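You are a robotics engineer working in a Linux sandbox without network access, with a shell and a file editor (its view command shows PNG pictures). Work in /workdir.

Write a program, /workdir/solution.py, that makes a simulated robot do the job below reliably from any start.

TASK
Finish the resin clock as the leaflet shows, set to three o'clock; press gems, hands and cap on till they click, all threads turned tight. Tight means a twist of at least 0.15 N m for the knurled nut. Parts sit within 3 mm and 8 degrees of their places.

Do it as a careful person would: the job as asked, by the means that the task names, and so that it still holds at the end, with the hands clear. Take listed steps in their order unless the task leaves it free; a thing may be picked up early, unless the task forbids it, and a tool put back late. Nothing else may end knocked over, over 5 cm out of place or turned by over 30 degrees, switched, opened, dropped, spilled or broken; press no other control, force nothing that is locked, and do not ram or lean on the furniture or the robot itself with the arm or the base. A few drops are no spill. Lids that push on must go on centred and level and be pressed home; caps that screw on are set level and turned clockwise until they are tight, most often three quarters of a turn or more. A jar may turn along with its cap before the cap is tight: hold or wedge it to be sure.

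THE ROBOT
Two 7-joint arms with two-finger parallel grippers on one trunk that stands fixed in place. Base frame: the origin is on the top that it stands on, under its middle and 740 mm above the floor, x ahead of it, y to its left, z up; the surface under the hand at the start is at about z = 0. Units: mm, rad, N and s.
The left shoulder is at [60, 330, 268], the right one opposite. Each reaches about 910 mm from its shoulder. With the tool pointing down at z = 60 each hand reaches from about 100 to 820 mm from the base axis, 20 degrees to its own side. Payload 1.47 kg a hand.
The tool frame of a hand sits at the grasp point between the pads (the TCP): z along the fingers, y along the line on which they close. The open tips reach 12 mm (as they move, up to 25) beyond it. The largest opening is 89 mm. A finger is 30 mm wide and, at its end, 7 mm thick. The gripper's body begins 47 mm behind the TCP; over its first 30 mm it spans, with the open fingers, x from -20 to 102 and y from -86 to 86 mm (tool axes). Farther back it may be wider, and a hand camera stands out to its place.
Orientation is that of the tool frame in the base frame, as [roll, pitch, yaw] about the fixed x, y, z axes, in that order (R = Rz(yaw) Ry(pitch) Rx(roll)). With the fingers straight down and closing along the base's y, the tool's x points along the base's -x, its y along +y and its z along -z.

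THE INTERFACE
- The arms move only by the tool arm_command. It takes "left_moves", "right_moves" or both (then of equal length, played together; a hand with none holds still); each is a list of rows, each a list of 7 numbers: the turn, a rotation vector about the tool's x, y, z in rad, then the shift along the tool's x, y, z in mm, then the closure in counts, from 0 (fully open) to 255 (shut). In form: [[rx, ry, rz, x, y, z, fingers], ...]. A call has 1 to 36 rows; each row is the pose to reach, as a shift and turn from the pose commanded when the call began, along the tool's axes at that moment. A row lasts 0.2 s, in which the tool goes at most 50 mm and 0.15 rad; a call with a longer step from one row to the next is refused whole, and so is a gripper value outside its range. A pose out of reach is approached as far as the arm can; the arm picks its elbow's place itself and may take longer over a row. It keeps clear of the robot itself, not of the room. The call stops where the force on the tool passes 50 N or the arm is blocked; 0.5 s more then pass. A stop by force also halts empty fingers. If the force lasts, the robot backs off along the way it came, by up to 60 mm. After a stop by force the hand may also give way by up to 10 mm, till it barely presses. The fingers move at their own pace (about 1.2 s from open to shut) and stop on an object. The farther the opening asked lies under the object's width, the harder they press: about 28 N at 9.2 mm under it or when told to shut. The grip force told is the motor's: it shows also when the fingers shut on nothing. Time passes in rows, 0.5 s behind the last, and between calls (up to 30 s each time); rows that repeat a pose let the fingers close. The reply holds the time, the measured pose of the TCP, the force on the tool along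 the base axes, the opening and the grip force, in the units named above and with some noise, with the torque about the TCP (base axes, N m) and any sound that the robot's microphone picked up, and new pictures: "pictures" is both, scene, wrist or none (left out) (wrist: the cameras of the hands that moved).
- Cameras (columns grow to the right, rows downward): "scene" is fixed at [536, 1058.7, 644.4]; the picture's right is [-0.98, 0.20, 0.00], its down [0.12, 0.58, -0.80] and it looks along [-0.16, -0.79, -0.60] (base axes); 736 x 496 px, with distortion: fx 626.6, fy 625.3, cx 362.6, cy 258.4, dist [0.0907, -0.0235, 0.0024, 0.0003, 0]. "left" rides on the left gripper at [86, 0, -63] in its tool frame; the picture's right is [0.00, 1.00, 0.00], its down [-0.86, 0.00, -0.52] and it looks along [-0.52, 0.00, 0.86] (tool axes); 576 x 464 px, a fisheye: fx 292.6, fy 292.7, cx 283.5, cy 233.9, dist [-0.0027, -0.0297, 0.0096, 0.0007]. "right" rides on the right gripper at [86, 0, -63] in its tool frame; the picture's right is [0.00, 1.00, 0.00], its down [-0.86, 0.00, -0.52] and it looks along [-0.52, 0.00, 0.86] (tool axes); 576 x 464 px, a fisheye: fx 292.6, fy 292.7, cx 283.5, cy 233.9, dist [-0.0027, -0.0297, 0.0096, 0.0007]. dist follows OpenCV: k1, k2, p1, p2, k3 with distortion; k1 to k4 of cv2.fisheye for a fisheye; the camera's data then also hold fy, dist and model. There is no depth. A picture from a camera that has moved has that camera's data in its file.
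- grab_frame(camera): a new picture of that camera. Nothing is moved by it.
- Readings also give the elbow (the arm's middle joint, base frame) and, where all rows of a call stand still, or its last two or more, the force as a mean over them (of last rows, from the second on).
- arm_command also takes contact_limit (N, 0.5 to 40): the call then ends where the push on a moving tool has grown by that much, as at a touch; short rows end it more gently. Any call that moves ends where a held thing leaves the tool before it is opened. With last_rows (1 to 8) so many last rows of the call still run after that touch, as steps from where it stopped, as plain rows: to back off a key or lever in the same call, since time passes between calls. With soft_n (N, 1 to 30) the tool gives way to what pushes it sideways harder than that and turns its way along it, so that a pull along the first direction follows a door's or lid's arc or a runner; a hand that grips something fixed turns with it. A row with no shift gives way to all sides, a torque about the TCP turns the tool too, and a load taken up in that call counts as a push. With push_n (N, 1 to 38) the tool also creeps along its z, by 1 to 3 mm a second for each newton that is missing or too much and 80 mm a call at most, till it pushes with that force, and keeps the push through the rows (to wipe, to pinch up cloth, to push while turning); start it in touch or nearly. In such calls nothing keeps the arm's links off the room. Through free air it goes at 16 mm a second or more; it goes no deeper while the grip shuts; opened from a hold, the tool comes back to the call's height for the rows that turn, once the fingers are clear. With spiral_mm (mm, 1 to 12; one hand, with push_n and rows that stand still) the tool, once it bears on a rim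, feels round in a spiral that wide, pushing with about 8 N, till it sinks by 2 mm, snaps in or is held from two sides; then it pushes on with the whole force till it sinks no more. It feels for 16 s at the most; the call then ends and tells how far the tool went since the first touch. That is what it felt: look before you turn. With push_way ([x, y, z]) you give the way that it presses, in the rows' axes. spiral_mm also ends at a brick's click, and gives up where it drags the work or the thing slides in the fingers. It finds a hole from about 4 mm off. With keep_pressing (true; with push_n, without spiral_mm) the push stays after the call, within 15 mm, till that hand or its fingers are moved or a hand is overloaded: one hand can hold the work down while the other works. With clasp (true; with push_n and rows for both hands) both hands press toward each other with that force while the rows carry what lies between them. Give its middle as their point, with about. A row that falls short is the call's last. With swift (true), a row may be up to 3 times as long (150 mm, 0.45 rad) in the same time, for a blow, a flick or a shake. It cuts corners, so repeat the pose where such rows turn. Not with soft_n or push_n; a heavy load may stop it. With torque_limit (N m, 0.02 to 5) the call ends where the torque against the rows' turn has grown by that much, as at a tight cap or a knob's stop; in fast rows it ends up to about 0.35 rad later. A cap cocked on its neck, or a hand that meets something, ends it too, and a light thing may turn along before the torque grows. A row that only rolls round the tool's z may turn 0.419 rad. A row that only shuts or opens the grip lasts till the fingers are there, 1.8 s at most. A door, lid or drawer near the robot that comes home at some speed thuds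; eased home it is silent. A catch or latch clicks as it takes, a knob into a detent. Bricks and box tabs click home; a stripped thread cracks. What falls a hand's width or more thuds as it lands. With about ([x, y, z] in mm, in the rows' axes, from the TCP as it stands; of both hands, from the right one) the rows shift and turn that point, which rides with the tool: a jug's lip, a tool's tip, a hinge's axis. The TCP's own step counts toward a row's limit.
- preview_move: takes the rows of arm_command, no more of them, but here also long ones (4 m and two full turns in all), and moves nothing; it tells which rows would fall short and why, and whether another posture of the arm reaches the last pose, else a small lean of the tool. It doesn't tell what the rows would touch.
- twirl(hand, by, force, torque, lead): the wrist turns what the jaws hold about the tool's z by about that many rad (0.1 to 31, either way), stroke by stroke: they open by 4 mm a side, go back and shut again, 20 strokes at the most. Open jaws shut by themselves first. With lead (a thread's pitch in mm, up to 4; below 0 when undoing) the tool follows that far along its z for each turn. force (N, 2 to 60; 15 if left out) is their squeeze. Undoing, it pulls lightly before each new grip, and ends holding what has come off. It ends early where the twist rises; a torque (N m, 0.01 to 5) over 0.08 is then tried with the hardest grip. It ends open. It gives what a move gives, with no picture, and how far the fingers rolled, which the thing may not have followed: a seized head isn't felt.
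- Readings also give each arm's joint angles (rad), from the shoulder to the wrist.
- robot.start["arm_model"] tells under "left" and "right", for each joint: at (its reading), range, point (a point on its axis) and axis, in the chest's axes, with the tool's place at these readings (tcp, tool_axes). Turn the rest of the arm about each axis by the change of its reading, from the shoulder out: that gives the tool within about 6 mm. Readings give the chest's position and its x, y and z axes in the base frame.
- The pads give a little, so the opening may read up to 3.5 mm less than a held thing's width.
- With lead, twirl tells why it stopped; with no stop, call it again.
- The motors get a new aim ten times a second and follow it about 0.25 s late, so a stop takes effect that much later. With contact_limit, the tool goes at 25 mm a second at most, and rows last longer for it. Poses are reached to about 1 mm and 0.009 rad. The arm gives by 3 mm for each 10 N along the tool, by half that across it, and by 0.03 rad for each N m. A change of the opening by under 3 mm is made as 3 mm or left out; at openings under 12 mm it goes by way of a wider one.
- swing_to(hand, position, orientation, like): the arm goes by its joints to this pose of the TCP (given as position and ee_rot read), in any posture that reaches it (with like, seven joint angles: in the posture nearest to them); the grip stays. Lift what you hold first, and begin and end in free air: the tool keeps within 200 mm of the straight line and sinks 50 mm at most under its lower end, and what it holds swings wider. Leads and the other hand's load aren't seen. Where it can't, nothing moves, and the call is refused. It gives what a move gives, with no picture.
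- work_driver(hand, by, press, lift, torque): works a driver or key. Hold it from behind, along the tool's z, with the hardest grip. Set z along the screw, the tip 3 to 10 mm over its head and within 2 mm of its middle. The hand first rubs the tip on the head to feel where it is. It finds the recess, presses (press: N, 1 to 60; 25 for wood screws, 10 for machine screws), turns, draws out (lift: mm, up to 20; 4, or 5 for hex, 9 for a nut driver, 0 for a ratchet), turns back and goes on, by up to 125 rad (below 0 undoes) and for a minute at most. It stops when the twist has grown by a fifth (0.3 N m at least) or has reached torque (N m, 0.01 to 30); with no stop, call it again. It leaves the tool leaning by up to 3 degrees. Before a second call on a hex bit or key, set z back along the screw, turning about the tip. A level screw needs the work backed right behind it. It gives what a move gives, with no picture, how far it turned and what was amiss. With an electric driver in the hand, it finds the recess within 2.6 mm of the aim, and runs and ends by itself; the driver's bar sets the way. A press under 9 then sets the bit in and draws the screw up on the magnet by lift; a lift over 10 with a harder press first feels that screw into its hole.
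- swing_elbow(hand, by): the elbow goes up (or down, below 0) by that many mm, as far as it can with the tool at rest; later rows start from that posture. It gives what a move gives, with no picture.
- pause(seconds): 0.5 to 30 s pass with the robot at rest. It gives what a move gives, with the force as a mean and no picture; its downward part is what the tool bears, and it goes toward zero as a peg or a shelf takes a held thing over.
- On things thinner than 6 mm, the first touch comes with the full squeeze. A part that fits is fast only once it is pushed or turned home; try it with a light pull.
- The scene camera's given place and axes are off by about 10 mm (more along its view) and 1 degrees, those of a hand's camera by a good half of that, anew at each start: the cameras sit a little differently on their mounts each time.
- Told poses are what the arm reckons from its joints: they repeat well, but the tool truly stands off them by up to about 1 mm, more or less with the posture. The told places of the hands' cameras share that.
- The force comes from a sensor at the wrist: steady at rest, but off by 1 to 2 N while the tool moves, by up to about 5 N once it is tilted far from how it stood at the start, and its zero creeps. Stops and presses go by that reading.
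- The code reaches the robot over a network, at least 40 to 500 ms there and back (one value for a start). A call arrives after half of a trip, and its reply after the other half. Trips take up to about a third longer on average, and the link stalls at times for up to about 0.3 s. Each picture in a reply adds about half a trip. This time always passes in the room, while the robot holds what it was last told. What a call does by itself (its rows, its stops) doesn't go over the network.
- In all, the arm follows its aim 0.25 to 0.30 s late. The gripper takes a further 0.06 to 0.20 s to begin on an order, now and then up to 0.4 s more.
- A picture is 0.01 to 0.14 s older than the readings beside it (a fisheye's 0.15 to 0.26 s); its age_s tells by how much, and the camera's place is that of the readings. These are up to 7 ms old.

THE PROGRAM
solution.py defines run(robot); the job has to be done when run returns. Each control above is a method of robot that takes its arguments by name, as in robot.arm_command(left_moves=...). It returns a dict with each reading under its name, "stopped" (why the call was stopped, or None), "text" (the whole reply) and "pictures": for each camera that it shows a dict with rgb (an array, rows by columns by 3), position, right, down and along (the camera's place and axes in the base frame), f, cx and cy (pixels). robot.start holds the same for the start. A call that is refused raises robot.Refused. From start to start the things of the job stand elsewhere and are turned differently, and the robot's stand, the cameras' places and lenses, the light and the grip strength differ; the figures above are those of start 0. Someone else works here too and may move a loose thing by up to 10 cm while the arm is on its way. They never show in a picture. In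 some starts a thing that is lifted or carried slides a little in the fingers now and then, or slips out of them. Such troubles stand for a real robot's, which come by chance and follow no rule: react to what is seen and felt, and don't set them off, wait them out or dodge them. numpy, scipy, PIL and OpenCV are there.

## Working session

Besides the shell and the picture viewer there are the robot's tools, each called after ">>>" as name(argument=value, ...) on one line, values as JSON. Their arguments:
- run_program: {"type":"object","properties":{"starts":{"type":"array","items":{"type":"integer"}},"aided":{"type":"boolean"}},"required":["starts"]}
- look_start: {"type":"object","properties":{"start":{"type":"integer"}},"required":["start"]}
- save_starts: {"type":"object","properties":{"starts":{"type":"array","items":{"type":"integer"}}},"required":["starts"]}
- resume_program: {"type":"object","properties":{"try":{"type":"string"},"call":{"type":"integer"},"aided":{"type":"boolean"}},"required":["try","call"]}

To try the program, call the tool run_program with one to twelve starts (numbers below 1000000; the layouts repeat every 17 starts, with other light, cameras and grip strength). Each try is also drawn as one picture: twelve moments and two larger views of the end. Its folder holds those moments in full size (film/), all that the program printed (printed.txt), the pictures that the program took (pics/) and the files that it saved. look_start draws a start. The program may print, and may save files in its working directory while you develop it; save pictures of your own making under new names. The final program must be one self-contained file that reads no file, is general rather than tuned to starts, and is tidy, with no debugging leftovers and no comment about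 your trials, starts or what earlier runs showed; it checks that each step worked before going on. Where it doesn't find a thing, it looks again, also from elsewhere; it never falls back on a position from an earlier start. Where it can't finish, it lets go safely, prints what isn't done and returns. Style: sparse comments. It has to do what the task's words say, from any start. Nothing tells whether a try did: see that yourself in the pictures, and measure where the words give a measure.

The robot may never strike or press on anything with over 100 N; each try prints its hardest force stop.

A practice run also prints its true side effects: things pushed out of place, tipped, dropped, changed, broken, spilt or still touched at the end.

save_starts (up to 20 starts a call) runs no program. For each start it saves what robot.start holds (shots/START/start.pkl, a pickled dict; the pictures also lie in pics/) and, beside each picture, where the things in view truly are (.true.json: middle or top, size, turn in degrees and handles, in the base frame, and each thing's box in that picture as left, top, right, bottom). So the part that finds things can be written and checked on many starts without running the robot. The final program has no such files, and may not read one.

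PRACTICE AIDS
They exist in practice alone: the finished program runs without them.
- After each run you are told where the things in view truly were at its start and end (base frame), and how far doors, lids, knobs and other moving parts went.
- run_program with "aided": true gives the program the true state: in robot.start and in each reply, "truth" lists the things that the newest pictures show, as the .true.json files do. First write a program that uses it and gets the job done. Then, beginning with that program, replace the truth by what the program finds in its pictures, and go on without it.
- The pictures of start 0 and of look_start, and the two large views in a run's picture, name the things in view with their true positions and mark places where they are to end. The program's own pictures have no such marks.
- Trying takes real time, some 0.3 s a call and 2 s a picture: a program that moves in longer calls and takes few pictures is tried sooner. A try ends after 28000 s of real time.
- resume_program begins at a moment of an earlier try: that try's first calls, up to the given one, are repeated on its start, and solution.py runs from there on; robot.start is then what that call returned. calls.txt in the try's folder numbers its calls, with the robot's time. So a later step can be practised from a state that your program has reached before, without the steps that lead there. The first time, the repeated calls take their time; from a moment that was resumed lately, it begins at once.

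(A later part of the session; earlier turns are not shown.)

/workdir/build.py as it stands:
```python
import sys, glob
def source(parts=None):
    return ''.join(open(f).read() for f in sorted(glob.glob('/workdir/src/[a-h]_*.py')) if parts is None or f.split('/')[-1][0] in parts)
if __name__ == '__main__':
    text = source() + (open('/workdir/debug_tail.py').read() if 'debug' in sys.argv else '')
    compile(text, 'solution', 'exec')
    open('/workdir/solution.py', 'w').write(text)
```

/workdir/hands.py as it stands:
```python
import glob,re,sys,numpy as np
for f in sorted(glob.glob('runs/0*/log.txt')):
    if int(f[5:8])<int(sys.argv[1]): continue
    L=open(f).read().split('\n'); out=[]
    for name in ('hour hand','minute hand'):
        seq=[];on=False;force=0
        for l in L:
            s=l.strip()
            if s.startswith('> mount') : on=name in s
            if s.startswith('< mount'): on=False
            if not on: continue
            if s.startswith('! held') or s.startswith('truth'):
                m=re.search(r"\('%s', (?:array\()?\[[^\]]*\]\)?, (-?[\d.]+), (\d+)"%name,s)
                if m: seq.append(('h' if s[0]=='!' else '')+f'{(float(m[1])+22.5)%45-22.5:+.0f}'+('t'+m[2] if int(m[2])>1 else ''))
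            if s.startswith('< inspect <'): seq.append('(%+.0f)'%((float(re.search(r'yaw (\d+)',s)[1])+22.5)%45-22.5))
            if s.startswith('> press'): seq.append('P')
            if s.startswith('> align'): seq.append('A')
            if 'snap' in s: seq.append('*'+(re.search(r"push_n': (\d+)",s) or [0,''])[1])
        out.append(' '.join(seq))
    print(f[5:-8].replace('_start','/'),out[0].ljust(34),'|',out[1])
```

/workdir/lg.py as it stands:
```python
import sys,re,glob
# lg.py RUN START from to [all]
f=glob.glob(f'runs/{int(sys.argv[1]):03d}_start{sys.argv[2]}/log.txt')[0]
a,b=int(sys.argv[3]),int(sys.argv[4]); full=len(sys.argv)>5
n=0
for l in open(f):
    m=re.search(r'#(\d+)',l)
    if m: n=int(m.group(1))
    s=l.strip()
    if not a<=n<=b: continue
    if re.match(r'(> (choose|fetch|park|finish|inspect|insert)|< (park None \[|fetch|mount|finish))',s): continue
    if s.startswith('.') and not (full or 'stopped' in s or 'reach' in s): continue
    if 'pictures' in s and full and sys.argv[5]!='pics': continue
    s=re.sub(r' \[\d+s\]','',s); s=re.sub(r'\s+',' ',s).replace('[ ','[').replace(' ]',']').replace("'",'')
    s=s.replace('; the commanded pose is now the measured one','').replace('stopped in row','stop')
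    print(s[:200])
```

>>> run_program(starts=[1,6,34,37], aided=true)

```text
start 1: the program ran to its end; ended at 699 s after 352 calls; force stops 0; side effects: none; picture: runs/035_start1/film.png
truly, at the start (base frame, mm): pink rosette middle [426.0, -507.0, 4.0], turned 118.0 degrees; red gem middle [457.0, -25.0, 11.0], turned 90.0 degrees; red gem middle [475.0, 24.0, 11.0], turned -170.0 degrees; black gem middle [283.0, 222.0, 11.0], turned 31.0 degrees; orange gem middle [99.0, -201.0, 11.0], turned -2.0 degrees; orange gem middle [66.0, -164.0, 11.0], turned 119.0 degrees; black gem middle [244.0, 109.0, 17.0], turned -90.0 degrees; green gem middle [471.0, 145.0, 11.0], turned -116.0 degrees; green gem middle [304.0, -80.0, 11.0], turned 95.0 degrees; black gem middle [106.0, 24.0, 11.0], turned -121.0 degrees; purple gem middle [424.0, 108.0, 11.0], turned 174.0 degrees; purple gem middle [480.0, 75.0, 11.0], turned 58.0 degrees; black gem middle [103.0, -105.0, 11.0], turned -104.0 degrees; knurled nut middle [226.0, -503.0, 5.0], turned -136.0 degrees; hour hand middle [393.0, -442.0, 5.0], turned 3.0 degrees; minute hand middle [198.0, -650.0, 5.0], turned -112.0 degrees
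truly, at the end (base frame, mm): pink rosette middle [311.0, -219.0, 36.0], turned -89.0 degrees; red gem middle [457.0, -25.0, 11.0], turned 90.0 degrees; red gem middle [475.0, 24.0, 11.0], turned -170.0 degrees; black gem middle [283.0, 222.0, 11.0], turned 31.0 degrees; orange gem middle [99.0, -201.0, 11.0], turned -2.0 degrees; orange gem middle [66.0, -164.0, 11.0], turned 119.0 degrees; black gem middle [244.0, 109.0, 17.0], turned -90.0 degrees; green gem middle [471.0, 145.0, 11.0], turned -116.0 degrees; green gem middle [304.0, -80.0, 11.0], turned 95.0 degrees; black gem middle [106.0, 24.0, 11.0], turned -121.0 degrees; purple gem middle [424.0, 108.0, 11.0], turned 174.0 degrees; purple gem middle [480.0, 75.0, 11.0], turned 58.0 degrees; black gem middle [103.0, -105.0, 11.0], turned -104.0 degrees; knurled nut middle [226.0, -503.0, 5.0], turned -136.0 degrees; hour hand middle [311.0, -243.0, 56.0], turned -89.0 degrees; minute hand middle [347.0, -220.0, 65.0], turned -91.0 degrees
events align align align insert- search recover mount align set_down calls 296 594s

start 6: the program ran to its end; ended at 458 s after 266 calls; force stops 0; side effects: none; picture: runs/035_start6/film.png
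truly, at the start (base frame, mm): pink rosette middle [454.0, -386.0, 4.0], turned -63.0 degrees; red gem middle [165.0, 38.0, 11.0], turned 106.0 degrees; red gem middle [461.0, 153.0, 11.0], turned 39.0 degrees; black gem middle [204.0, 1.0, 11.0], turned 100.0 degrees; orange gem middle [204.0, 134.0, 11.0], turned -24.0 degrees; orange gem middle [199.0, -64.0, 11.0], turned -126.0 degrees; black gem middle [391.0, 253.0, 11.0], turned -78.0 degrees; green gem middle [162.0, -128.0, 11.0], turned -64.0 degrees; green gem middle [506.0, 102.0, 11.0], turned 122.0 degrees; black gem middle [442.0, 15.0, 11.0], turned 168.0 degrees; purple gem middle [458.0, 81.0, 9.0], turned -86.0 degrees; purple gem middle [574.0, 184.0, 11.0], turned -75.0 degrees; black gem middle [155.0, -19.0, 11.0], turned -166.0 degrees; knurled nut middle [163.0, -230.0, 5.0], turned -78.0 degrees; hour hand middle [348.0, -435.0, 5.0], turned 166.0 degrees; minute hand middle [260.0, -393.0, 5.0], turned 134.0 degrees
truly, at the end (base frame, mm): pink rosette middle [361.0, -170.0, 36.0], turned 90.0 degrees; red gem middle [165.0, 38.0, 11.0], turned 106.0 degrees; red gem middle [461.0, 153.0, 11.0], turned 39.0 degrees; black gem middle [204.0, 1.0, 11.0], turned 100.0 degrees; orange gem middle [204.0, 134.0, 11.0], turned -24.0 degrees; orange gem middle [199.0, -64.0, 11.0], turned -126.0 degrees; black gem middle [391.0, 253.0, 11.0], turned -78.0 degrees; green gem middle [162.0, -128.0, 11.0], turned -64.0 degrees; green gem middle [506.0, 102.0, 11.0], turned 122.0 degrees; black gem middle [442.0, 15.0, 11.0], turned 168.0 degrees; purple gem middle [458.0, 81.0, 9.0], turned -86.0 degrees; purple gem middle [574.0, 184.0, 11.0], turned -75.0 degrees; black gem middle [155.0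, -19.0, 11.0], turned -166.0 degrees; knurled nut middle [163.0, -230.0, 5.0], turned -78.0 degrees; hour hand middle [360.0, -194.0, 56.0], turned -91.0 degrees; minute hand middle [397.0, -170.0, 65.0], turned -90.0 degrees
events align align align calls 222 423s

start 34: the program ran to its end; ended at 528 s after 285 calls; force stops 0; side effects: none; picture: runs/035_start34/film.png
truly, at the start (base frame, mm): pink rosette middle [119.0, 124.0, 4.0], turned 130.0 degrees; red gem middle [254.0, 310.0, 11.0], turned 5.0 degrees; red gem middle [739.0, 336.0, 11.0], turned 1.0 degrees; black gem middle [750.0, 211.0, 11.0], turned 57.0 degrees; orange gem middle [741.0, 281.0, 11.0], turned -9.0 degrees; orange gem middle [455.0, 501.0, 11.0], turned -150.0 degrees; black gem middle [651.0, 558.0, 11.0], turned -73.0 degrees; green gem middle [479.0, 343.0, 9.0], turned -178.0 degrees; green gem middle [684.0, 194.0, 11.0], turned -11.0 degrees; black gem middle [398.0, 429.0, 11.0], turned 122.0 degrees; purple gem middle [604.0, 160.0, 11.0], turned 66.0 degrees; purple gem middle [626.0, 209.0, 11.0], turned -168.0 degrees; black gem middle [548.0, 110.0, 11.0], turned -149.0 degrees; knurled nut middle [356.0, -21.0, 5.0], turned -36.0 degrees; hour hand middle [199.0, 129.0, 5.0], turned 134.0 degrees; minute hand middle [189.0, -88.0, 5.0], turned -3.0 degrees
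truly, at the end (base frame, mm): pink rosette middle [418.0, 190.0, 36.0], turned 177.0 degrees; red gem middle [254.0, 310.0, 11.0], turned 5.0 degrees; red gem middle [739.0, 336.0, 11.0], turned 1.0 degrees; black gem middle [750.0, 211.0, 11.0], turned 57.0 degrees; orange gem middle [741.0, 281.0, 11.0], turned -9.0 degrees; orange gem middle [455.0, 501.0, 11.0], turned -150.0 degrees; black gem middle [651.0, 558.0, 11.0], turned -73.0 degrees; green gem middle [479.0, 343.0, 9.0], turned -178.0 degrees; green gem middle [684.0, 194.0, 11.0], turned -11.0 degrees; black gem middle [398.0, 429.0, 11.0], turned 122.0 degrees; purple gem middle [604.0, 160.0, 11.0], turned 66.0 degrees; purple gem middle [626.0, 209.0, 11.0], turned -168.0 degrees; black gem middle [548.0, 110.0, 11.0], turned -149.0 degrees; knurled nut middle [356.0, -21.0, 5.0], turned -36.0 degrees; hour hand middle [401.0, 174.0, 56.0], turned -135.0 degrees; minute hand middle [444.0, 166.0, 65.0], turned -133.0 degrees
events unwind align align align calls 241 500s

start 37: the program ran to its end; ended at 680 s after 340 calls; force stops 0; side effects: none; picture: runs/035_start37/film.png
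truly, at the start (base frame, mm): pink rosette middle [451.0, -453.0, 4.0], turned 81.0 degrees; red gem middle [118.0, -108.0, 11.0], turned -65.0 degrees; red gem middle [194.0, -130.0, 11.0], turned -85.0 degrees; black gem middle [286.0, 267.0, 11.0], turned -66.0 degrees; orange gem middle [486.0, 119.0, 11.0], turned 90.0 degrees; orange gem middle [530.0, 154.0, 11.0], turned 27.0 degrees; black gem middle [481.0, 32.0, 11.0], turned 144.0 degrees; green gem middle [353.0, -405.0, 11.0], turned -133.0 degrees; green gem middle [450.0, 177.0, 11.0], turned -95.0 degrees; black gem middle [134.0, -159.0, 11.0], turned 65.0 degrees; purple gem middle [441.0, 124.0, 11.0], turned 58.0 degrees; purple gem middle [164.0, 11.0, 11.0], turned 90.0 degrees; black gem middle [150.0, -49.0, 11.0], turned -138.0 degrees; knurled nut middle [367.0, -485.0, 5.0], turned 160.0 degrees; hour hand middle [282.0, -354.0, 5.0], turned -65.0 degrees; minute hand middle [278.0, -551.0, 5.0], turned 129.0 degrees
truly, at the end (base frame, mm): pink rosette middle [361.0, -170.0, 36.0], turned -90.0 degrees; red gem middle [118.0, -108.0, 11.0], turned -65.0 degrees; red gem middle [194.0, -130.0, 11.0], turned -85.0 degrees; black gem middle [286.0, 267.0, 11.0], turned -66.0 degrees; orange gem middle [486.0, 119.0, 11.0], turned 90.0 degrees; orange gem middle [530.0, 154.0, 11.0], turned 27.0 degrees; black gem middle [481.0, 32.0, 11.0], turned 144.0 degrees; green gem middle [353.0, -405.0, 11.0], turned -133.0 degrees; green gem middle [450.0, 177.0, 11.0], turned -95.0 degrees; black gem middle [134.0, -159.0, 11.0], turned 65.0 degrees; purple gem middle [441.0, 124.0, 11.0], turned 58.0 degrees; purple gem middle [164.0, 11.0, 11.0], turned 90.0 degrees; black gem middle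 [150.0, -49.0, 11.0], turned -138.0 degrees; knurled nut middle [367.0, -485.0, 5.0], turned 160.0 degrees; hour hand middle [361.0, -193.0, 56.0], turned -88.0 degrees; minute hand middle [397.0, -170.0, 65.0], turned -91.0 degrees
events align align search take- set_down align align calls 285 598s
```

```bash
cd /workdir; python3 hands.py 35; grep -n -E "> align|insert False|mount None|take False" runs/035_start1/log.txt runs/035_start37/log.txt | cut -c1-170
```

```text
035/1 h-7 (-6) -7 A (+3) +0 A (+2) +1 P *22 (+3) +1 | h-12 (-12) -12t5 A (+0) -1t5 P *14 (+0) -1
035/34 h+6 (+8) +6 A (+3) +3 P *14 (+1) +0 | h-5 (+1) +2t5 P *30 (+2) +2
035/37 h+5 (+6) +5 A (+1) +2 P *22 (+4) +2 | h+11 (+11) +10t5 A (+0) +0t5 P *30 (+0) -1
035/6 h+5 (+5) +5 A (-1) -1 P *22 (+1) -1 | h+11 (+11) +10t5 A (+0) +0t5 P *22 (+1) +0
runs/035_start1/log.txt:152:    > align #110 r rosette <rosette [ 310.7 -219.4   36. ] yaw 353 tilt 0 fl 32 m 0.00 s 0 mg 0> -0.12217304763960307
runs/035_start1/log.txt:215:    > align #148 r hour hand at 3 <hour hand [ 310.7 -217.5   55.5] yaw 264 tilt 0 fl 51 m 0.00 s 0 mg 0> -0.10471975511965947
runs/035_start1/log.txt:231:    > align #159 r hour hand at 3 <hour hand [ 310.7 -218.4   55.5] yaw 273 tilt 0 fl 51 m 0.00 s 0 mg 0> 0.05235987755983018
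runs/035_start1/log.txt:292:  < insert False [396s]
runs/035_start1/log.txt:302:< mount None [409s]
runs/035_start1/log.txt:342:    > align #222 r minute hand at 12 <minute hand [ 312.6 -220.1   65.5] yaw 348 tilt 0 fl 61 m 0.00 s 0 mg 0> -0.2094395102393194
runs/035_start37/log.txt:145:    > align #103 r rosette <rosette [ 359.4 -171.3   36. ] yaw 338 tilt 0 fl 32 m 0.00 s 0 mg 0> -0.3839724354387526
runs/035_start37/log.txt:160:    > align #113 r rosette <rosette [ 359.1 -171.    36. ] yaw 357 tilt 0 fl 32 m 0.00 s 0 mg 0> -0.05235987755983018
runs/035_start37/log.txt:206:  < take False [316s]
runs/035_start37/log.txt:278:    > align #184 r hour hand at 3 <hour hand [ 360.5 -167.5   55.5] yaw 276 tilt 0 fl 51 m 0.00 s 0 mg 0> 0.10471975511965947
runs/035_start37/log.txt:352:    > align #228 r minute hand at 12 <minute hand [ 362.5 -169.8   65.5] yaw 11 tilt 0 fl 61 m 0.00 s 0 mg 0> 0.19198621771937585
```

```bash
cd /workdir; python3 lg.py 35 1 186 204 all | cut -c1-220; echo; python3 lg.py 35 37 128 146 all| cut -c1-220; python3 lg.py 35 1 243 300 | cut -c1-200 | tail -22
```

```text
. #186 451 r [181.7 -636.9 109.7] F [-0.4 0.5 0.1] g 88.3
. #187 452 r [182.5 -637.3 57.6] F [-0.1 0.4 0.5] g 88.3
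< examine <minute hand [165.2 -636.6 4.5] yaw 337 tilt 0 fl 0 m 0.88 s 992 mg 586>
truth [(minute hand, [198.0, -650.0, 5.0], -112.0, 0)]
< choose <grip minute hand yaw 157 lean 0.00 swing 0.00 depth 2.0 tip [165.2 -636.6 2.5] open 28>
> take #188 r <grip minute hand yaw 157 lean 0.00 swing 0.00 depth 2.0 tip [165.2 -636.6 2.5] open 28>
. #189 458 r [165. -637.6 57.9] F [-0.4 0.3 -0.2] g 27.6
. #191 462 r {contact_limit: 8} [165.4 -635.6 17.8] F [0. 0.6 0.1] g 27.6
. #192 463 r [165.3 -636.3 18.3] F [0. 0.3 0.1] g 27.6
. #193 466 r {contact_limit: 5} [165.4 -636.9 2.9] F [-0.6 0.2 0.1] g 27.6
. #194 468 r [165.5 -636.9 2.9] F [-0.3 0.4 0.3] g 16.1
. #195 470 r [164.8 -637. 27.4] F [-0.7 0.4 0.] g 16.1
< take True
> mount #195 r minute hand at 12
offset 12.000000000000002
. #196 473 r [354.7 -459.2 109.1] F [-0.4 0.3 0.2] g 0.0 heard: thud stop 12 (right hand): the held thing left the tool
< insert False
> recover #196 r
> search #196 r [354.7 -459.2 109.1]
. #197 477 r [354.2 -459.5 209.7] F [-0.1 0. 0.2] g 88.3
. #199 482 r [354.8 -458.8 210.9] F [-0.2 0.5 0.2] g 88.3
. #200 485 r [354.6 -459.6 209.7] F [0. 0.2 0.1] g 88.3
< search None
< recover None
. #202 493 r [341.7 -467. 57.3] F [-0.3 0.3 0.3] g 88.3
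> examine #203 r <minute hand [356.5 -460.9 4.5] yaw 48 tilt 0 fl 0 m 0.74 s 541 mg 330>
. #204 498 r [356.4 -477.2 109.3] F [-0.3 0.5 0.4] g 88.3

< examine <hour hand [272.4 -332. 4.5] yaw 294 tilt 0 fl 0 m 0.87 s 811 mg 456>
truth [(hour hand, [282.0, -354.0, 5.0], -65.0, 0)]
< choose <grip hour hand yaw 114 lean 0.00 swing 0.00 depth 2.0 tip [272.4 -332. 2.5] open 28>
> take #128 r <grip hour hand yaw 114 lean 0.00 swing 0.00 depth 2.0 tip [272.4 -332. 2.5] open 28>
. #129 335 r [360.1 -332.2 110.] F [-0.2 -0.5 0.1] g 28.0
. #130 338 r [272.5 -332.7 83.3] F [-0.2 -0.1 0.1] g 28.0
. #131 339 r [272.6 -331.8 58.1] F [-0.2 0.3 -0.1] g 28.0
. #133 343 r {contact_limit: 8} [272.6 -332.4 19.] F [-0.2 -0.1 0.] g 28.0
. #134 346 r {contact_limit: 5} [272.2 -332.3 2.3] F [0.1 -0.1 0.1] g 28.0
. #135 348 r [272.1 -332.3 2.3] F [0. 0. 0.1] g 0.0
. #136 350 r [272.1 -332.3 2.2] F [0. -0.2 0.2] g 28.0
. #137 351 r [272.8 -332.4 32.1] F [-0.1 -0.3 0.] g 28.0
> search #137 r [272.4 -332. 4.5]
. #138 354 r [273.5 -332.1 209.7] F [0.1 0. -0.1] g 88.3
. #140 359 r [359.9 -331.2 210.3] F [-0.1 -0.1 0.1] g 88.3
. #141 363 r [360.4 -332.3 210.7] F [-0.1 -0.1 -0.2] g 88.3 e82
. #142 364 r [272.3 -332.3 210.1] F [0. -0.3 0.] g 88.3 e103
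< search None
< take False
. #144 373 r [360.3 -361.2 210.1] F [-0.3 -0.6 0.2] g 88.3
. #145 376 r [208.8 -368.6 57.7] F [0. -0.1 0.2] g 88.3
> examine #146 r <hour hand [195.1 -373.7 4.5] yaw 286 tilt 0 fl 0 m 0.77 s 527 mg 352>
truth []
< choose <grip cap yaw 60 lean -0.20 swing 0.00 depth 3.5 tip [152.7 -487.2 4.2] open 26>
> take #247 r <grip cap yaw 60 lean -0.20 swing 0.00 depth 3.5 tip [152.7 -487.2 4.2] open 26>
< take True
> set_down #255 r
< set_down None
> examine #263 r <cap [310.4 -744.8 6.] yaw 90 tilt 0 fl 0 m 0.00 s 0 mg 0>
< examine <cap [310.4 -745.2 6.] yaw 0 tilt 0 fl 0 m 0.63 s 264 mg 63>
truth []
< choose <grip cap yaw 15 lean 0.00 swing 0.00 depth 3.5 tip [310.4 -745.2 2.5] open 26>
> take #266 r <grip cap yaw 15 lean 0.00 swing 0.00 depth 3.5 tip [310.4 -745.2 2.5] open 26>
< take True
> mount #274 r cap
offset 20.0
! held []
< insert True
< inspect <cap [310.4 -220.1 76.] yaw 360 tilt 0 fl 70 m 0.00 s 0 mg 0>
truth [(pink rosette, [311.0, -219.0, 36.0], -89.0, 0)]
> press #285 r cap [311.1 -219.8 76.1]
< press True
< inspect <cap [310.4 -219.1 76.] yaw 360 tilt 0 fl 70 m 0.00 s 0 mg 0>
truth [(pink rosette, [311.0, -219.0, 36.0], -89.0, 0)]
```

```bash
cd /workdir; python3 build.py debug
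```

```text
(no output)
```

>>> run_program(starts=[32,34,38,39,40,41,42,43], aided=true)

```text
start 32: the program ran to its end; ended at 1645 s after 817 calls; force stops 1, the hardest at 50 N; side effects: none; picture: runs/036_start32/film.png
truly, at the start (base frame, mm): pink rosette middle [141.0, -152.0, 4.0], turned -44.0 degrees; red gem middle [516.0, 78.0, 11.0], turned 143.0 degrees; red gem middle [676.0, 274.0, 11.0], turned 92.0 degrees; black gem middle [359.0, 335.0, 11.0], turned 16.0 degrees; orange gem middle [542.0, 187.0, 11.0], turned -165.0 degrees; orange gem middle [196.0, 250.0, 11.0], turned 54.0 degrees; black gem middle [595.0, 196.0, 11.0], turned -51.0 degrees; green gem middle [292.0, 361.0, 11.0], turned -42.0 degrees; green gem middle [758.0, 330.0, 11.0], turned 175.0 degrees; black gem middle [720.0, 224.0, 11.0], turned 1.0 degrees; purple gem middle [613.0, 428.0, 11.0], turned -1.0 degrees; purple gem middle [643.0, 318.0, 11.0], turned 6.0 degrees; black gem middle [242.0, 404.0, 11.0], turned 136.0 degrees; knurled nut middle [239.0, -89.0, 5.0], turned 97.0 degrees; hour hand middle [173.0, -69.0, 5.0], turned -101.0 degrees; minute hand middle [92.0, 100.0, 5.0], turned 5.0 degrees
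truly, at the end (base frame, mm): pink rosette middle [347.0, 121.0, 36.0], turned -92.0 degrees; red gem middle [319.0, 29.0, 35.0], turned -23.0 degrees; red gem middle [369.0, 28.0, 35.0], turned -169.0 degrees; black gem middle [281.0, 189.0, 35.0], turned 121.0 degrees; orange gem middle [255.0, 147.0, 35.0], turned -77.0 degrees; orange gem middle [254.0, 98.0, 35.0], turned 35.0 degrees; black gem middle [412.0, 51.0, 35.0], turned 52.0 degrees; green gem middle [324.0, 213.0, 35.0], turned 63.0 degrees; green gem middle [374.0, 211.0, 35.0], turned 159.0 degrees; black gem middle [277.0, 55.0, 35.0], turned 104.0 degrees; purple gem middle [438.0, 93.0, 35.0], turned 57.0 degrees; purple gem middle [439.0, 142.0, 35.0], turned 15.0 degrees; black gem middle [415.0, 186.0, 35.0], turned -15.0 degrees; knurled nut middle [346.0, 120.0, 44.0], turned -119.0 degrees; hour hand middle [329.0, 103.0, 56.0], turned -135.0 degrees; minute hand middle [374.0, 97.0, 65.0], turned -131.0 degrees
events search take- insert- search recover mount unwind calls 691 1604s

start 34: the program ran to its end; ended at 1861 s after 949 calls; force stops 0; side effects: none; picture: runs/036_start34/film.png
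truly, at the start (base frame, mm): pink rosette middle [119.0, 124.0, 4.0], turned 130.0 degrees; red gem middle [254.0, 310.0, 11.0], turned 5.0 degrees; red gem middle [739.0, 336.0, 11.0], turned 1.0 degrees; black gem middle [750.0, 211.0, 11.0], turned 57.0 degrees; orange gem middle [741.0, 281.0, 11.0], turned -9.0 degrees; orange gem middle [455.0, 501.0, 11.0], turned -150.0 degrees; black gem middle [651.0, 558.0, 11.0], turned -73.0 degrees; green gem middle [479.0, 343.0, 9.0], turned -178.0 degrees; green gem middle [684.0, 194.0, 11.0], turned -11.0 degrees; black gem middle [398.0, 429.0, 11.0], turned 122.0 degrees; purple gem middle [604.0, 160.0, 11.0], turned 66.0 degrees; purple gem middle [626.0, 209.0, 11.0], turned -168.0 degrees; black gem middle [548.0, 110.0, 11.0], turned -149.0 degrees; knurled nut middle [356.0, -21.0, 5.0], turned -36.0 degrees; hour hand middle [199.0, 129.0, 5.0], turned 134.0 degrees; minute hand middle [189.0, -88.0, 5.0], turned -3.0 degrees
truly, at the end (base frame, mm): pink rosette middle [417.0, 191.0, 36.0], turned 179.0 degrees; red gem middle [440.0, 99.0, 35.0], turned -161.0 degrees; red gem middle [391.0, 100.0, 35.0], turned 99.0 degrees; black gem middle [486.0, 257.0, 35.0], turned -33.0 degrees; orange gem middle [326.0, 218.0, 35.0], turned 65.0 degrees; orange gem middle [325.0, 168.0, 35.0], turned -76.0 degrees; black gem middle [352.0, 260.0, 35.0], turned 31.0 degrees; green gem middle [444.0, 282.0, 35.0], turned -99.0 degrees; green gem middle [395.0, 283.0, 35.0], turned -117.0 degrees; black gem middle [349.0, 125.0, 35.0], turned -149.0 degrees; purple gem middle [509.0, 164.0, 35.0], turned -70.0 degrees; purple gem middle [510.0, 214.0, 35.0], turned -35.0 degrees; black gem middle [483.0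, 122.0, 35.0], turned 59.0 degrees; knurled nut middle [417.0, 191.0, 44.0], turned 127.0 degrees; hour hand middle [400.0, 175.0, 56.0], turned -137.0 degrees; minute hand middle [444.0, 166.0, 65.0], turned -133.0 degrees
events unwind search take- search take- set_down set_down set_down unwind set_down unwind unwind align calls 796 1813s

start 38: the program ran to its end; ended at 1862 s after 1015 calls; force stops 1, the hardest at 56 N; side effects: none; picture: runs/036_start38/film.png
truly, at the start (base frame, mm): pink rosette middle [557.0, -257.0, 4.0], turned 118.0 degrees; red gem middle [84.0, -31.0, 11.0], turned -152.0 degrees; red gem middle [257.0, 90.0, 11.0], turned -46.0 degrees; black gem middle [453.0, 7.0, 11.0], turned -26.0 degrees; orange gem middle [133.0, 160.0, 11.0], turned 79.0 degrees; orange gem middle [299.0, -10.0, 9.0], turned 45.0 degrees; black gem middle [280.0, 126.0, 11.0], turned 99.0 degrees; green gem middle [138.0, -109.0, 11.0], turned -140.0 degrees; green gem middle [95.0, 203.0, 11.0], turned -127.0 degrees; black gem middle [238.0, -258.0, 11.0], turned -140.0 degrees; purple gem middle [59.0, -78.0, 11.0], turned -143.0 degrees; purple gem middle [41.0, 134.0, 11.0], turned 32.0 degrees; black gem middle [336.0, 57.0, 11.0], turned 1.0 degrees; knurled nut middle [549.0, -336.0, 5.0], turned 21.0 degrees; hour hand middle [644.0, -261.0, 5.0], turned 134.0 degrees; minute hand middle [569.0, -161.0, 5.0], turned -45.0 degrees
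truly, at the end (base frame, mm): pink rosette middle [375.0, -148.0, 36.0], turned -92.0 degrees; red gem middle [466.0, -175.0, 35.0], turned 120.0 degrees; red gem middle [467.0, -126.0, 35.0], turned 133.0 degrees; black gem middle [306.0, -214.0, 35.0], turned -179.0 degrees; orange gem middle [397.0, -241.0, 35.0], turned 77.0 degrees; orange gem middle [348.0, -239.0, 35.0], turned -163.0 degrees; black gem middle [310.0, -79.0, 35.0], turned -38.0 degrees; green gem middle [283.0, -170.0, 35.0], turned 99.0 degrees; green gem middle [284.0, -121.0, 35.0], turned -70.0 degrees; black gem middle [444.0, -83.0, 35.0], turned -111.0 degrees; purple gem middle [353.0, -56.0, 35.0], turned -55.0 degrees; purple gem middle [402.0, -57.0, 35.0], turned -105.0 degrees; black gem middle [440.0, -217.0, 35.0], turned -160.0 degrees; knurled nut middle [375.0, -148.0, 44.0], turned -178.0 degrees; hour hand middle [392.0, -165.0, 56.0], turned -43.0 degrees; minute hand middle [401.0, -123.0, 65.0], turned -46.0 degrees
events unwind take- search recover unwind set_down unwind set_down unwind unwind unwind unwind set_down topple+ search calls 823 1887s

start 39: the program ran to its end; ended at 1663 s after 873 calls; force stops 0; side effects: none; picture: runs/036_start39/film.png
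truly, at the start (base frame, mm): pink rosette middle [352.0, -555.0, 4.0], turned -79.0 degrees; red gem middle [137.0, -26.0, 11.0], turned 105.0 degrees; red gem middle [504.0, -80.0, 11.0], turned 36.0 degrees; black gem middle [457.0, 13.0, 11.0], turned 177.0 degrees; orange gem middle [239.0, 249.0, 11.0], turned 64.0 degrees; orange gem middle [175.0, -122.0, 11.0], turned -150.0 degrees; black gem middle [404.0, 204.0, 12.0], turned -112.0 degrees; green gem middle [113.0, -108.0, 11.0], turned 3.0 degrees; green gem middle [162.0, 43.0, 11.0], turned 43.0 degrees; black gem middle [469.0, 141.0, 11.0], turned -150.0 degrees; purple gem middle [304.0, 250.0, 11.0], turned -83.0 degrees; purple gem middle [480.0, 59.0, 11.0], turned 45.0 degrees; black gem middle [508.0, -126.0, 11.0], turned -164.0 degrees; knurled nut middle [231.0, -464.0, 5.0], turned 152.0 degrees; hour hand middle [468.0, -497.0, 5.0], turned 76.0 degrees; minute hand middle [334.0, -475.0, 5.0], turned 118.0 degrees
truly, at the end (base frame, mm): pink rosette middle [360.0, -170.0, 36.0], turned 89.0 degrees; red gem middle [406.0, -253.0, 35.0], turned -91.0 degrees; red gem middle [441.0, -219.0, 35.0], turned -115.0 degrees; black gem middle [358.0, -265.0, 35.0], turned 10.0 degrees; orange gem middle [277.0, -215.0, 35.0], turned -88.0 degrees; orange gem middle [311.0, -251.0, 35.0], turned 43.0 degrees; black gem middle [362.0, -75.0, 35.0], turned 62.0 degrees; green gem middle [315.0, -87.0, 35.0], turned -133.0 degrees; green gem middle [279.0, -120.0, 35.0], turned 147.0 degrees; black gem middle [265.0, -168.0, 35.0], turned 73.0 degrees; purple gem middle [444.0, -124.0, 35.0], turned 126.0 degrees; purple gem middle [410.0, -89.0, 35.0], turned -106.0 degrees; black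 gem middle [455.0, -172.0, 35.0], turned 44.0 degrees; knurled nut middle [360.0, -170.0, 44.0], turned 2.0 degrees; hour hand middle [360.0, -194.0, 56.0], turned -91.0 degrees; minute hand middle [396.0, -169.0, 65.0], turned -88.0 degrees
events unwind set_down unwind set_down unwind set_down calls 733 1624s

start 40: the program ran to its end; ended at 1833 s after 981 calls; force stops 0; side effects: none; picture: runs/036_start40/film.png
truly, at the start (base frame, mm): pink rosette middle [454.0, -386.0, 4.0], turned -63.0 degrees; red gem middle [165.0, 38.0, 11.0], turned 106.0 degrees; red gem middle [461.0, 153.0, 11.0], turned 39.0 degrees; black gem middle [204.0, 1.0, 11.0], turned 100.0 degrees; orange gem middle [204.0, 134.0, 11.0], turned -24.0 degrees; orange gem middle [199.0, -64.0, 11.0], turned -126.0 degrees; black gem middle [391.0, 253.0, 11.0], turned -78.0 degrees; green gem middle [162.0, -128.0, 11.0], turned -64.0 degrees; green gem middle [506.0, 102.0, 11.0], turned 122.0 degrees; black gem middle [442.0, 15.0, 11.0], turned 168.0 degrees; purple gem middle [458.0, 81.0, 9.0], turned -86.0 degrees; purple gem middle [574.0, 184.0, 11.0], turned -75.0 degrees; black gem middle [155.0, -19.0, 11.0], turned -166.0 degrees; knurled nut middle [163.0, -230.0, 5.0], turned -78.0 degrees; hour hand middle [348.0, -435.0, 5.0], turned 166.0 degrees; minute hand middle [260.0, -393.0, 5.0], turned 134.0 degrees
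truly, at the end (base frame, mm): pink rosette middle [360.0, -171.0, 36.0], turned 87.0 degrees; red gem middle [406.0, -253.0, 35.0], turned 179.0 degrees; red gem middle [441.0, -219.0, 35.0], turned -125.0 degrees; black gem middle [358.0, -265.0, 35.0], turned -171.0 degrees; orange gem middle [311.0, -251.0, 35.0], turned 34.0 degrees; orange gem middle [277.0, -216.0, 35.0], turned 4.0 degrees; black gem middle [362.0, -75.0, 35.0], turned 143.0 degrees; green gem middle [279.0, -121.0, 35.0], turned 175.0 degrees; green gem middle [314.0, -87.0, 35.0], turned 79.0 degrees; black gem middle [455.0, -172.0, 35.0], turned 2.0 degrees; purple gem middle [443.0, -124.0, 35.0], turned 163.0 degrees; purple gem middle [409.0, -89.0, 35.0], turned -107.0 degrees; black gem middle [265.0, -168.0, 35.0], turned -62.0 degrees; knurled nut middle [360.0, -170.0, 44.0], turned -141.0 degrees; hour hand middle [360.0, -194.0, 56.0], turned -91.0 degrees; minute hand middle [396.0, -169.0, 65.0], turned -89.0 degrees
events unwind set_down set_down unwind set_down unwind set_down unwind set_down unwind set_down unwind set_down calls 822 1721s

start 41: the program ran to its end; ended at 1555 s after 863 calls; force stops 0; side effects: none; picture: runs/036_start41/film.png
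truly, at the start (base frame, mm): pink rosette middle [318.0, 366.0, 4.0], turned -157.0 degrees; red gem middle [360.0, 343.0, 11.0], turned -5.0 degrees; red gem middle [681.0, 268.0, 11.0], turned 131.0 degrees; black gem middle [388.0, 393.0, 11.0], turned 69.0 degrees; orange gem middle [603.0, 470.0, 17.0], turned 87.0 degrees; orange gem middle [731.0, 282.0, 11.0], turned 127.0 degrees; black gem middle [629.0, 262.0, 11.0], turned 64.0 degrees; green gem middle [331.0, 461.0, 11.0], turned 110.0 degrees; green gem middle [574.0, 244.0, 11.0], turned -80.0 degrees; black gem middle [763.0, 401.0, 11.0], turned 134.0 degrees; purple gem middle [693.0, 347.0, 11.0], turned -16.0 degrees; purple gem middle [591.0, 149.0, 11.0], turned -161.0 degrees; black gem middle [773.0, 343.0, 11.0], turned -90.0 degrees; knurled nut middle [192.0, -61.0, 5.0], turned 129.0 degrees; hour hand middle [291.0, 57.0, 5.0], turned -71.0 degrees; minute hand middle [112.0, 166.0, 5.0], turned 163.0 degrees
truly, at the end (base frame, mm): pink rosette middle [417.0, 192.0, 36.0], turned -47.0 degrees; red gem middle [390.0, 100.0, 35.0], turned 8.0 degrees; red gem middle [439.0, 99.0, 35.0], turned -126.0 degrees; black gem middle [348.0, 126.0, 35.0], turned 157.0 degrees; orange gem middle [326.0, 218.0, 35.0], turned 145.0 degrees; orange gem middle [325.0, 169.0, 35.0], turned -131.0 degrees; black gem middle [482.0, 122.0, 35.0], turned 167.0 degrees; green gem middle [444.0, 282.0, 35.0], turned -147.0 degrees; green gem middle [395.0, 283.0, 35.0], turned 47.0 degrees; black gem middle [352.0, 260.0, 35.0], turned 118.0 degrees; purple gem middle [510.0, 213.0, 35.0], turned 101.0 degrees; purple gem middle [508.0, 164.0, 35.0], turned 62.0 degrees; black gem middle [486.0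, 256.0, 35.0], turned 29.0 degrees; knurled nut middle [417.0, 191.0, 44.0], turned -119.0 degrees; hour hand middle [400.0, 174.0, 56.0], turned -135.0 degrees; minute hand middle [443.0, 166.0, 65.0], turned -135.0 degrees
events insert- search recover mount unwind align set_down search search calls 721 1578s

start 42: the program ran to its end; ended at 3643 s after 1811 calls; force stops 0; side effects: none; picture: runs/036_start42/film.png
truly, at the start (base frame, mm): pink rosette middle [428.0, -443.0, 4.0], turned -27.0 degrees; red gem middle [124.0, 120.0, 11.0], turned -12.0 degrees; red gem middle [224.0, -280.0, 11.0], turned -160.0 degrees; black gem middle [315.0, 52.0, 11.0], turned -173.0 degrees; orange gem middle [361.0, 13.0, 11.0], turned -20.0 degrees; orange gem middle [334.0, -17.0, 11.0], turned 96.0 degrees; black gem middle [142.0, -193.0, 11.0], turned 135.0 degrees; green gem middle [319.0, -334.0, 11.0], turned -111.0 degrees; green gem middle [245.0, -147.0, 11.0], turned -131.0 degrees; black gem middle [173.0, -224.0, 11.0], turned -167.0 degrees; purple gem middle [137.0, -86.0, 11.0], turned 33.0 degrees; purple gem middle [186.0, -168.0, 11.0], turned -39.0 degrees; black gem middle [263.0, 113.0, 11.0], turned -108.0 degrees; knurled nut middle [569.0, -270.0, 5.0], turned 41.0 degrees; hour hand middle [587.0, -532.0, 5.0], turned -143.0 degrees; minute hand middle [625.0, -350.0, 5.0], turned 161.0 degrees
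truly, at the end (base frame, mm): pink rosette middle [410.0, -183.0, 36.0], turned 134.0 degrees; red gem middle [502.0, -160.0, 35.0], turned -27.0 degrees; red gem middle [502.0, -209.0, 35.0], turned -11.0 degrees; black gem middle [478.0, -117.0, 35.0], turned 36.0 degrees; orange gem middle [434.0, -275.0, 35.0], turned 174.0 degrees; orange gem middle [385.0, -275.0, 35.0], turned 64.0 degrees; black gem middle [343.0, -250.0, 35.0], turned 104.0 degrees; green gem middle [319.0, -158.0, 35.0], turned 54.0 degrees; green gem middle [318.0, -207.0, 35.0], turned -87.0 degrees; black gem middle [477.0, -251.0, 35.0], turned 163.0 degrees; purple gem middle [387.0, -91.0, 35.0], turned -118.0 degrees; purple gem middle [436.0, -92.0, 35.0], turned -69.0 degrees; black gem middle [344.0, -115.0, 35.0], turned -136.0 degrees; knurled nut middle [410.0, -183.0, 44.0], turned -158.0 degrees; hour hand middle [428.0, -200.0, 56.0], turned -44.0 degrees; minute hand middle [436.0, -158.0, 65.0], turned -45.0 degrees
Stopped: the cap would not go on. Not done: cap.
events search recover mount search recover set_down unwind survey set_down unwind search recover set_down unwind set_down set_down survey unwind set_down unwind set_down align insert- search recover mount insert- search recover mount set_down search take- unwind search take- unwind set_down set_down unwind survey set_down set_down set_down set_down survey set_down search take- unwind set_down unwind search recover set_down set_down set_down set_down take- search recover calls 1456 3144s

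start 43: the program ran to its end; ended at 1493 s after 793 calls; force stops 0; side effects: none; picture: runs/036_start43/film.png
truly, at the start (base frame, mm): pink rosette middle [541.0, -586.0, 4.0], turned -74.0 degrees; red gem middle [67.0, 76.0, 11.0], turned 45.0 degrees; red gem middle [297.0, 28.0, 11.0], turned 40.0 degrees; black gem middle [351.0, 5.0, 11.0], turned -42.0 degrees; orange gem middle [189.0, -271.0, 11.0], turned 35.0 degrees; orange gem middle [203.0, 101.0, 11.0], turned -45.0 degrees; black gem middle [168.0, -194.0, 11.0], turned 121.0 degrees; green gem middle [405.0, -43.0, 11.0], turned 170.0 degrees; green gem middle [264.0, 133.0, 11.0], turned -64.0 degrees; black gem middle [112.0, -135.0, 11.0], turned -139.0 degrees; purple gem middle [164.0, -301.0, 11.0], turned -179.0 degrees; purple gem middle [269.0, -121.0, 11.0], turned -79.0 degrees; black gem middle [335.0, -37.0, 11.0], turned 145.0 degrees; knurled nut middle [577.0, -443.0, 5.0], turned 134.0 degrees; hour hand middle [302.0, -539.0, 5.0], turned 76.0 degrees; minute hand middle [566.0, -317.0, 5.0], turned 109.0 degrees
truly, at the end (base frame, mm): pink rosette middle [375.0, -219.0, 36.0], turned 92.0 degrees; red gem middle [467.0, -245.0, 35.0], turned 44.0 degrees; red gem middle [467.0, -195.0, 35.0], turned -140.0 degrees; black gem middle [442.0, -287.0, 35.0], turned 137.0 degrees; orange gem middle [399.0, -311.0, 35.0], turned -10.0 degrees; orange gem middle [350.0, -311.0, 35.0], turned 134.0 degrees; black gem middle [309.0, -151.0, 35.0], turned -120.0 degrees; green gem middle [283.0, -243.0, 35.0], turned -71.0 degrees; green gem middle [284.0, -194.0, 35.0], turned 145.0 degrees; black gem middle [307.0, -286.0, 35.0], turned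 161.0 degrees; purple gem middle [401.0, -128.0, 35.0], turned -129.0 degrees; purple gem middle [351.0, -127.0, 35.0], turned -4.0 degrees; black gem middle [443.0, -153.0, 35.0], turned -110.0 degrees; knurled nut middle [375.0, -219.0, 44.0], turned -57.0 degrees; hour hand middle [392.0, -236.0, 56.0], turned -45.0 degrees; minute hand middle [400.0, -193.0, 65.0], turned -43.0 degrees
events unwind align calls 673 1549s
```

```bash
cd /workdir; grep -n "^> mount.*cap\|fetch.*cap" runs/036_start42/log.txt | head -3; python3 lg.py 36 42 1000 1460 | grep -v "^< choose None" | cut -c1-190 | grep -A400 -m1 "<cap" | head -150
```

```text
1462:> fetch #878 cap <cap [ 716.5 -305.4    6. ] yaw 0 tilt 0 fl 0 m 0.72 s 235 mg 306> 0
1486:> mount #893 r cap
1502:> fetch #901 cap <cap [ 756.6 -363.5    6. ] yaw 0 tilt 0 fl 0 m 0.64 s 172 mg 496> 1
> examine #1011 r <cap [515.7 -498.6 7.] yaw 180 tilt 90 fl 0 m 0.00 s 0 mg 0>
< examine <cap [517.6 -498.7 7.] yaw 347 tilt 90 fl 0 m 0.72 s 250 mg 41>
truth []
< choose <grip cap yaw 167 lean 0.00 swing 0.00 depth 3.5 tip [517.6 -498.7 3.5] open 26>
> take #1023 r <grip cap yaw 167 lean 0.00 swing 0.00 depth 3.5 tip [517.6 -498.7 3.5] open 26>
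< take True
> set_down #1030 r
< set_down None
> survey #1037 False
< survey None
<cap [517.5 -497.4 6.] yaw 0 tilt 0 fl 0 m 0.68 s 159 mg 593>
> examine #1076 r <cap [517.5 -497.4 6.] yaw 0 tilt 0 fl 0 m 0.68 s 159 mg 593>
< examine <cap [517.5 -498.5 7.] yaw 6 tilt 90 fl 0 m 0.77 s 286 mg 42>
truth []
! no reach [514.1 -498.9 13.2] 30: joint 1 at its end (1 is at the shoulder); short by 42.0 mm and 0.0 rad; another posture of the arm reach
< choose <grip cap yaw 186 lean 0.00 swing 0.00 depth 3.5 tip [517.5 -498.5 3.5] open 26>
> take #1079 r <grip cap yaw 186 lean 0.00 swing 0.00 depth 3.5 tip [517.5 -498.5 3.5] open 26>
< take True
> set_down #1086 r
< set_down None
> examine #1095 r <cap [445.7 -638.6 7.] yaw 120 tilt 90 fl 0 m 0.00 s 0 mg 0>
< examine <cap [446. -638.6 7.] yaw 295 tilt 90 fl 0 m 0.67 s 221 mg 7>
truth []
! no reach [444.6 -635.5 13.2] 31: the arm is stretched; short by 50.0 mm and 0.0 rad; another posture of the arm reaches the last pose)
< choose <grip cap yaw 115 lean 0.00 swing 0.00 depth 3.5 tip [444.3 -635. 3.5] open 26>
> take #1107 r <grip cap yaw 115 lean 0.00 swing 0.00 depth 3.5 tip [444.3 -635. 3.5] open 26>
< take True
> set_down #1114 r
< set_down None
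> examine #1122 r <cap [515.7 -498.6 7.] yaw 180 tilt 90 fl 0 m 0.00 s 0 mg 0>
< examine <cap [516.4 -498.9 7.] yaw 12 tilt 90 fl 0 m 0.68 s 226 mg 53>
truth []
! no reach [513.1 -499.7 13.2] 26: the arm is stretched; short by 25.0 mm and 0.0 rad; another posture of the arm reaches the last pose)
< choose <grip cap yaw 12 lean 0.00 swing 0.00 depth 3.5 tip [512.5 -499.8 3.5] open 26>
> take #1131 r <grip cap yaw 12 lean 0.00 swing 0.00 depth 3.5 tip [512.5 -499.8 3.5] open 26>
< take True
> set_down #1139 r
< set_down None
> examine #1148 r <cap [515.7 -533.6 7.] yaw 150 tilt 90 fl 0 m 0.00 s 0 mg 0>
< examine <cap [517.1 -534.3 7.] yaw 182 tilt 90 fl 0 m 0.68 s 232 mg 54>
truth []
< choose <grip cap yaw 182 lean 0.00 swing 0.00 depth 3.5 tip [517.1 -534.3 3.5] open 26>
> take #1159 r <grip cap yaw 182 lean 0.00 swing 0.00 depth 3.5 tip [517.1 -534.3 3.5] open 26>
< take True
> set_down #1167 r
< set_down None
> survey #1172 True
! no path [-26.9 -249.2 219.7]
! no path [-26.9 -249.2 219.7]
! no path [-32.1 -275.2 219.7]
! no reach [-12.2 -227.1 219.7] 19: the arm would meet the other arm; short by 73.0 mm and 0.122 rad; another posture of the arm reaches the
! no reach [29.3 198.6 230.] 23: the arm would meet the other arm; short by 5.0 mm and 0.017 rad; no clear posture reaches the last pose f
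! no reach [29.3 198.6 230.] 25: the arm would meet the other arm; short by 5.0 mm and 0.017 rad; no clear posture reaches the last pose f
! no reach [-38.7 198.6 219.7] 4: the arm would meet the other arm; short by 12.0 mm and 0.087 rad; no clear posture reaches the last pose f
< survey None
<minute hand [559.9 -153.6 4.5] yaw 135 tilt 0 fl 0 m 0.56 s 387 mg 414>
<minute hand [500.8 -94.7 4.5] yaw 136 tilt 0 fl 0 m 0.48 s 154 mg 340>
<cap [445.9 -638.5 6.] yaw 0 tilt 0 fl 0 m 0.64 s 155 mg 705>
> examine #1257 r <cap [445.9 -638.5 6.] yaw 0 tilt 0 fl 0 m 0.64 s 155 mg 705>
< examine <cap [444.2 -638.5 7.1] yaw 43 tilt 165 fl 0 m 0.79 s 304 mg 79>
truth []
< choose <grip cap yaw 223 lean -0.26 swing 1.31 depth -0.8 tip [452.1 -631.1 5.] open 26>
> take #1260 r <grip cap yaw 223 lean -0.26 swing 1.31 depth -0.8 tip [452.1 -631.1 5.] open 26>
< take True
> set_down #1269 r
< set_down None
> examine #1280 r <cap [445.7 -498.6 7.] yaw 360 tilt 90 fl 0 m 0.00 s 0 mg 0>
< examine <cap [459.3 -506.4 7.] yaw 157 tilt 90 fl 0 m 0.68 s 236 mg 66>
truth []
< choose <grip cap yaw 157 lean 0.93 swing -1.57 depth -1.0 tip [462.5 -507.8 13.2] open 26>
> take #1288 r <grip cap yaw 157 lean 0.93 swing -1.57 depth -1.0 tip [462.5 -507.8 13.2] open 26>
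. #1295 3255 r [461.9 -507.9 12.9] F [0.8 -0.3 1.2] g 0.0 q [1.3 -0.6 -2. 2.7 -3. 0.7 2.4] e223 stop 1 (right hand): the held thing left the tool
> search #1297 r [459.3 -506.4 7.]
< search None
< take False
> examine #1305 r <cap [479. -493. 6.] yaw 0 tilt 0 fl 0 m 0.60 s 153 mg 454>
< examine <cap [478.3 -493.6 7.] yaw 155 tilt 90 fl 0 m 0.72 s 259 mg 90>
truth []
< choose <grip cap yaw 155 lean 1.05 swing -1.57 depth 1.2 tip [483.3 -495.9 14.2] open 26>
> take #1313 r <grip cap yaw 155 lean 1.05 swing -1.57 depth 1.2 tip [483.3 -495.9 14.2] open 26>
< take True
> set_down #1322 r
! no reach [521.8 -502.2 8.3] 10: joint 5, 6 at its end (1 is at the shoulder); short by 19.0 mm and 0.052 rad; another posture of the arm
! no reach [451.8 -642.2 8.3] 11: joint 6, 7 at its end (1 is at the shoulder); short by 21.0 mm and 0.052 rad; another posture of the arm
! no reach [522.8 -498.6 8.3] 8: joint 6, 7 at its end (1 is at the shoulder); short by 17.0 mm and 0.035 rad; another posture of the arm r
! no reach [484.2 -574.7 8.3] 14: joint 5, 6 at its end (1 is at the shoulder); short by 17.0 mm and 0.052 rad; another posture of the arm
! no reach [512.2 -527.5 8.3] 8: joint 6, 7 at its end (1 is at the shoulder); short by 21.0 mm and 0.105 rad; another posture of the arm r
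! no reach [452.8 -638.6 8.3] 10: joint 6, 7 at its end (1 is at the shoulder); short by 14.0 mm and 0.017 rad; another posture of the arm
< set_down None
> examine #1341 r <cap [445.7 -603.6 6.] yaw 360 tilt 0 fl 0 m 0.00 s 0 mg 0>
< examine <cap [444.9 -607.1 7.] yaw 56 tilt 90 fl 0 m 0.77 s 274 mg 48>
truth []
< choose <grip cap yaw 236 lean 0.00 swing 0.00 depth 3.5 tip [442.6 -610.4 3.5] open 26>
> take #1344 r <grip cap yaw 236 lean 0.00 swing 0.00 depth 3.5 tip [442.6 -610.4 3.5] open 26>
< take True
> set_down #1351 r
. #1354 3406 r [519.4 -498.8 110.1] F [1. -0.5 1.2] g 0.0 heard: thud stop 12 (right hand): the held thing left the tool
> recover #1354 r
> search #1354 r [519.4 -498.8 110.1]
< search None
< recover None
< set_down None
> examine #1363 r <cap [451.6 -468.4 6.] yaw 0 tilt 0 fl 0 m 0.72 s 183 mg 503>
< examine <cap [450.9 -468. 7.] yaw 196 tilt 90 fl 0 m 0.68 s 225 mg 54>
truth []
< choose <grip cap yaw 196 lean 0.00 swing 0.00 depth 3.5 tip [450.9 -468. 3.5] open 26>
> take #1369 r <grip cap yaw 196 lean 0.00 swing 0.00 depth 3.5 tip [450.9 -468. 3.5] open 26>
< take True
> set_down #1375 r
< set_down None
> examine #1382 r <cap [515.7 -498.6 7.] yaw 150 tilt 90 fl 0 m 0.00 s 0 mg 0>
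< examine <cap [515.9 -498.8 7.] yaw 305 tilt 90 fl 0 m 0.70 s 240 mg 53>
truth []
! no reach [513.9 -496. 13.2] 23: the arm is stretched; short by 4.0 mm and 0.07 rad; another posture of the arm reaches the last pose)
< choose <grip cap yaw 125 lean 0.00 swing 0.00 depth 3.5 tip [515.9 -498.8 3.5] open 26>
> take #1396 r <grip cap yaw 125 lean 0.00 swing 0.00 depth 3.5 tip [515.9 -498.8 3.5] open 26>
< take True
> set_down #1403 r
< set_down None
> examine #1412 r <cap [515.7 -498.6 7.] yaw 180 tilt 90 fl 0 m 0.00 s 0 mg 0>
< examine <cap [516. -498.8 7.] yaw 10 tilt 90 fl 0 m 0.71 s 244 mg 70>
truth []
! no reach [512.6 -499.4 13.2] 26: the arm is stretched; short by 31.0 mm and 0.0 rad; another posture of the arm reaches the last pose)
< choose <grip cap yaw 190 lean 0.00 swing 0.00 depth 3.5 tip [516. -498.8 3.5] open 26>
> take #1421 r <grip cap yaw 190 lean 0.00 swing 0.00 depth 3.5 tip [516. -498.8 3.5] open 26>
< take True
> set_down #1427 r
< set_down None
> examine #1436 r <cap [515.7 -498.6 7.] yaw 180 tilt 90 fl 0 m 0.00 s 0 mg 0>
< examine <cap [516.4 -499. 7.1] yaw 71 tilt 165 fl 0 m 0.77 s 282 mg 42>
truth []
< choose <grip cap yaw 251 lean -0.26 swing 1.31 depth 0.3 tip [518.6 -492.7 5.] open 26>
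> take #1442 r <grip cap yaw 251 lean -0.26 swing 1.31 depth 0.3 tip [518.6 -492.7 5.] open 26>
. #1451 3633 r [519. -490.9 29.9] F [1. 0.1 1.3] g 0.0 stop 4 (right hand): the held thing left the tool
< take False
> recover #1451 r
> search #1451 r [519. -490.9 29.9]
< search None
< recover None
```

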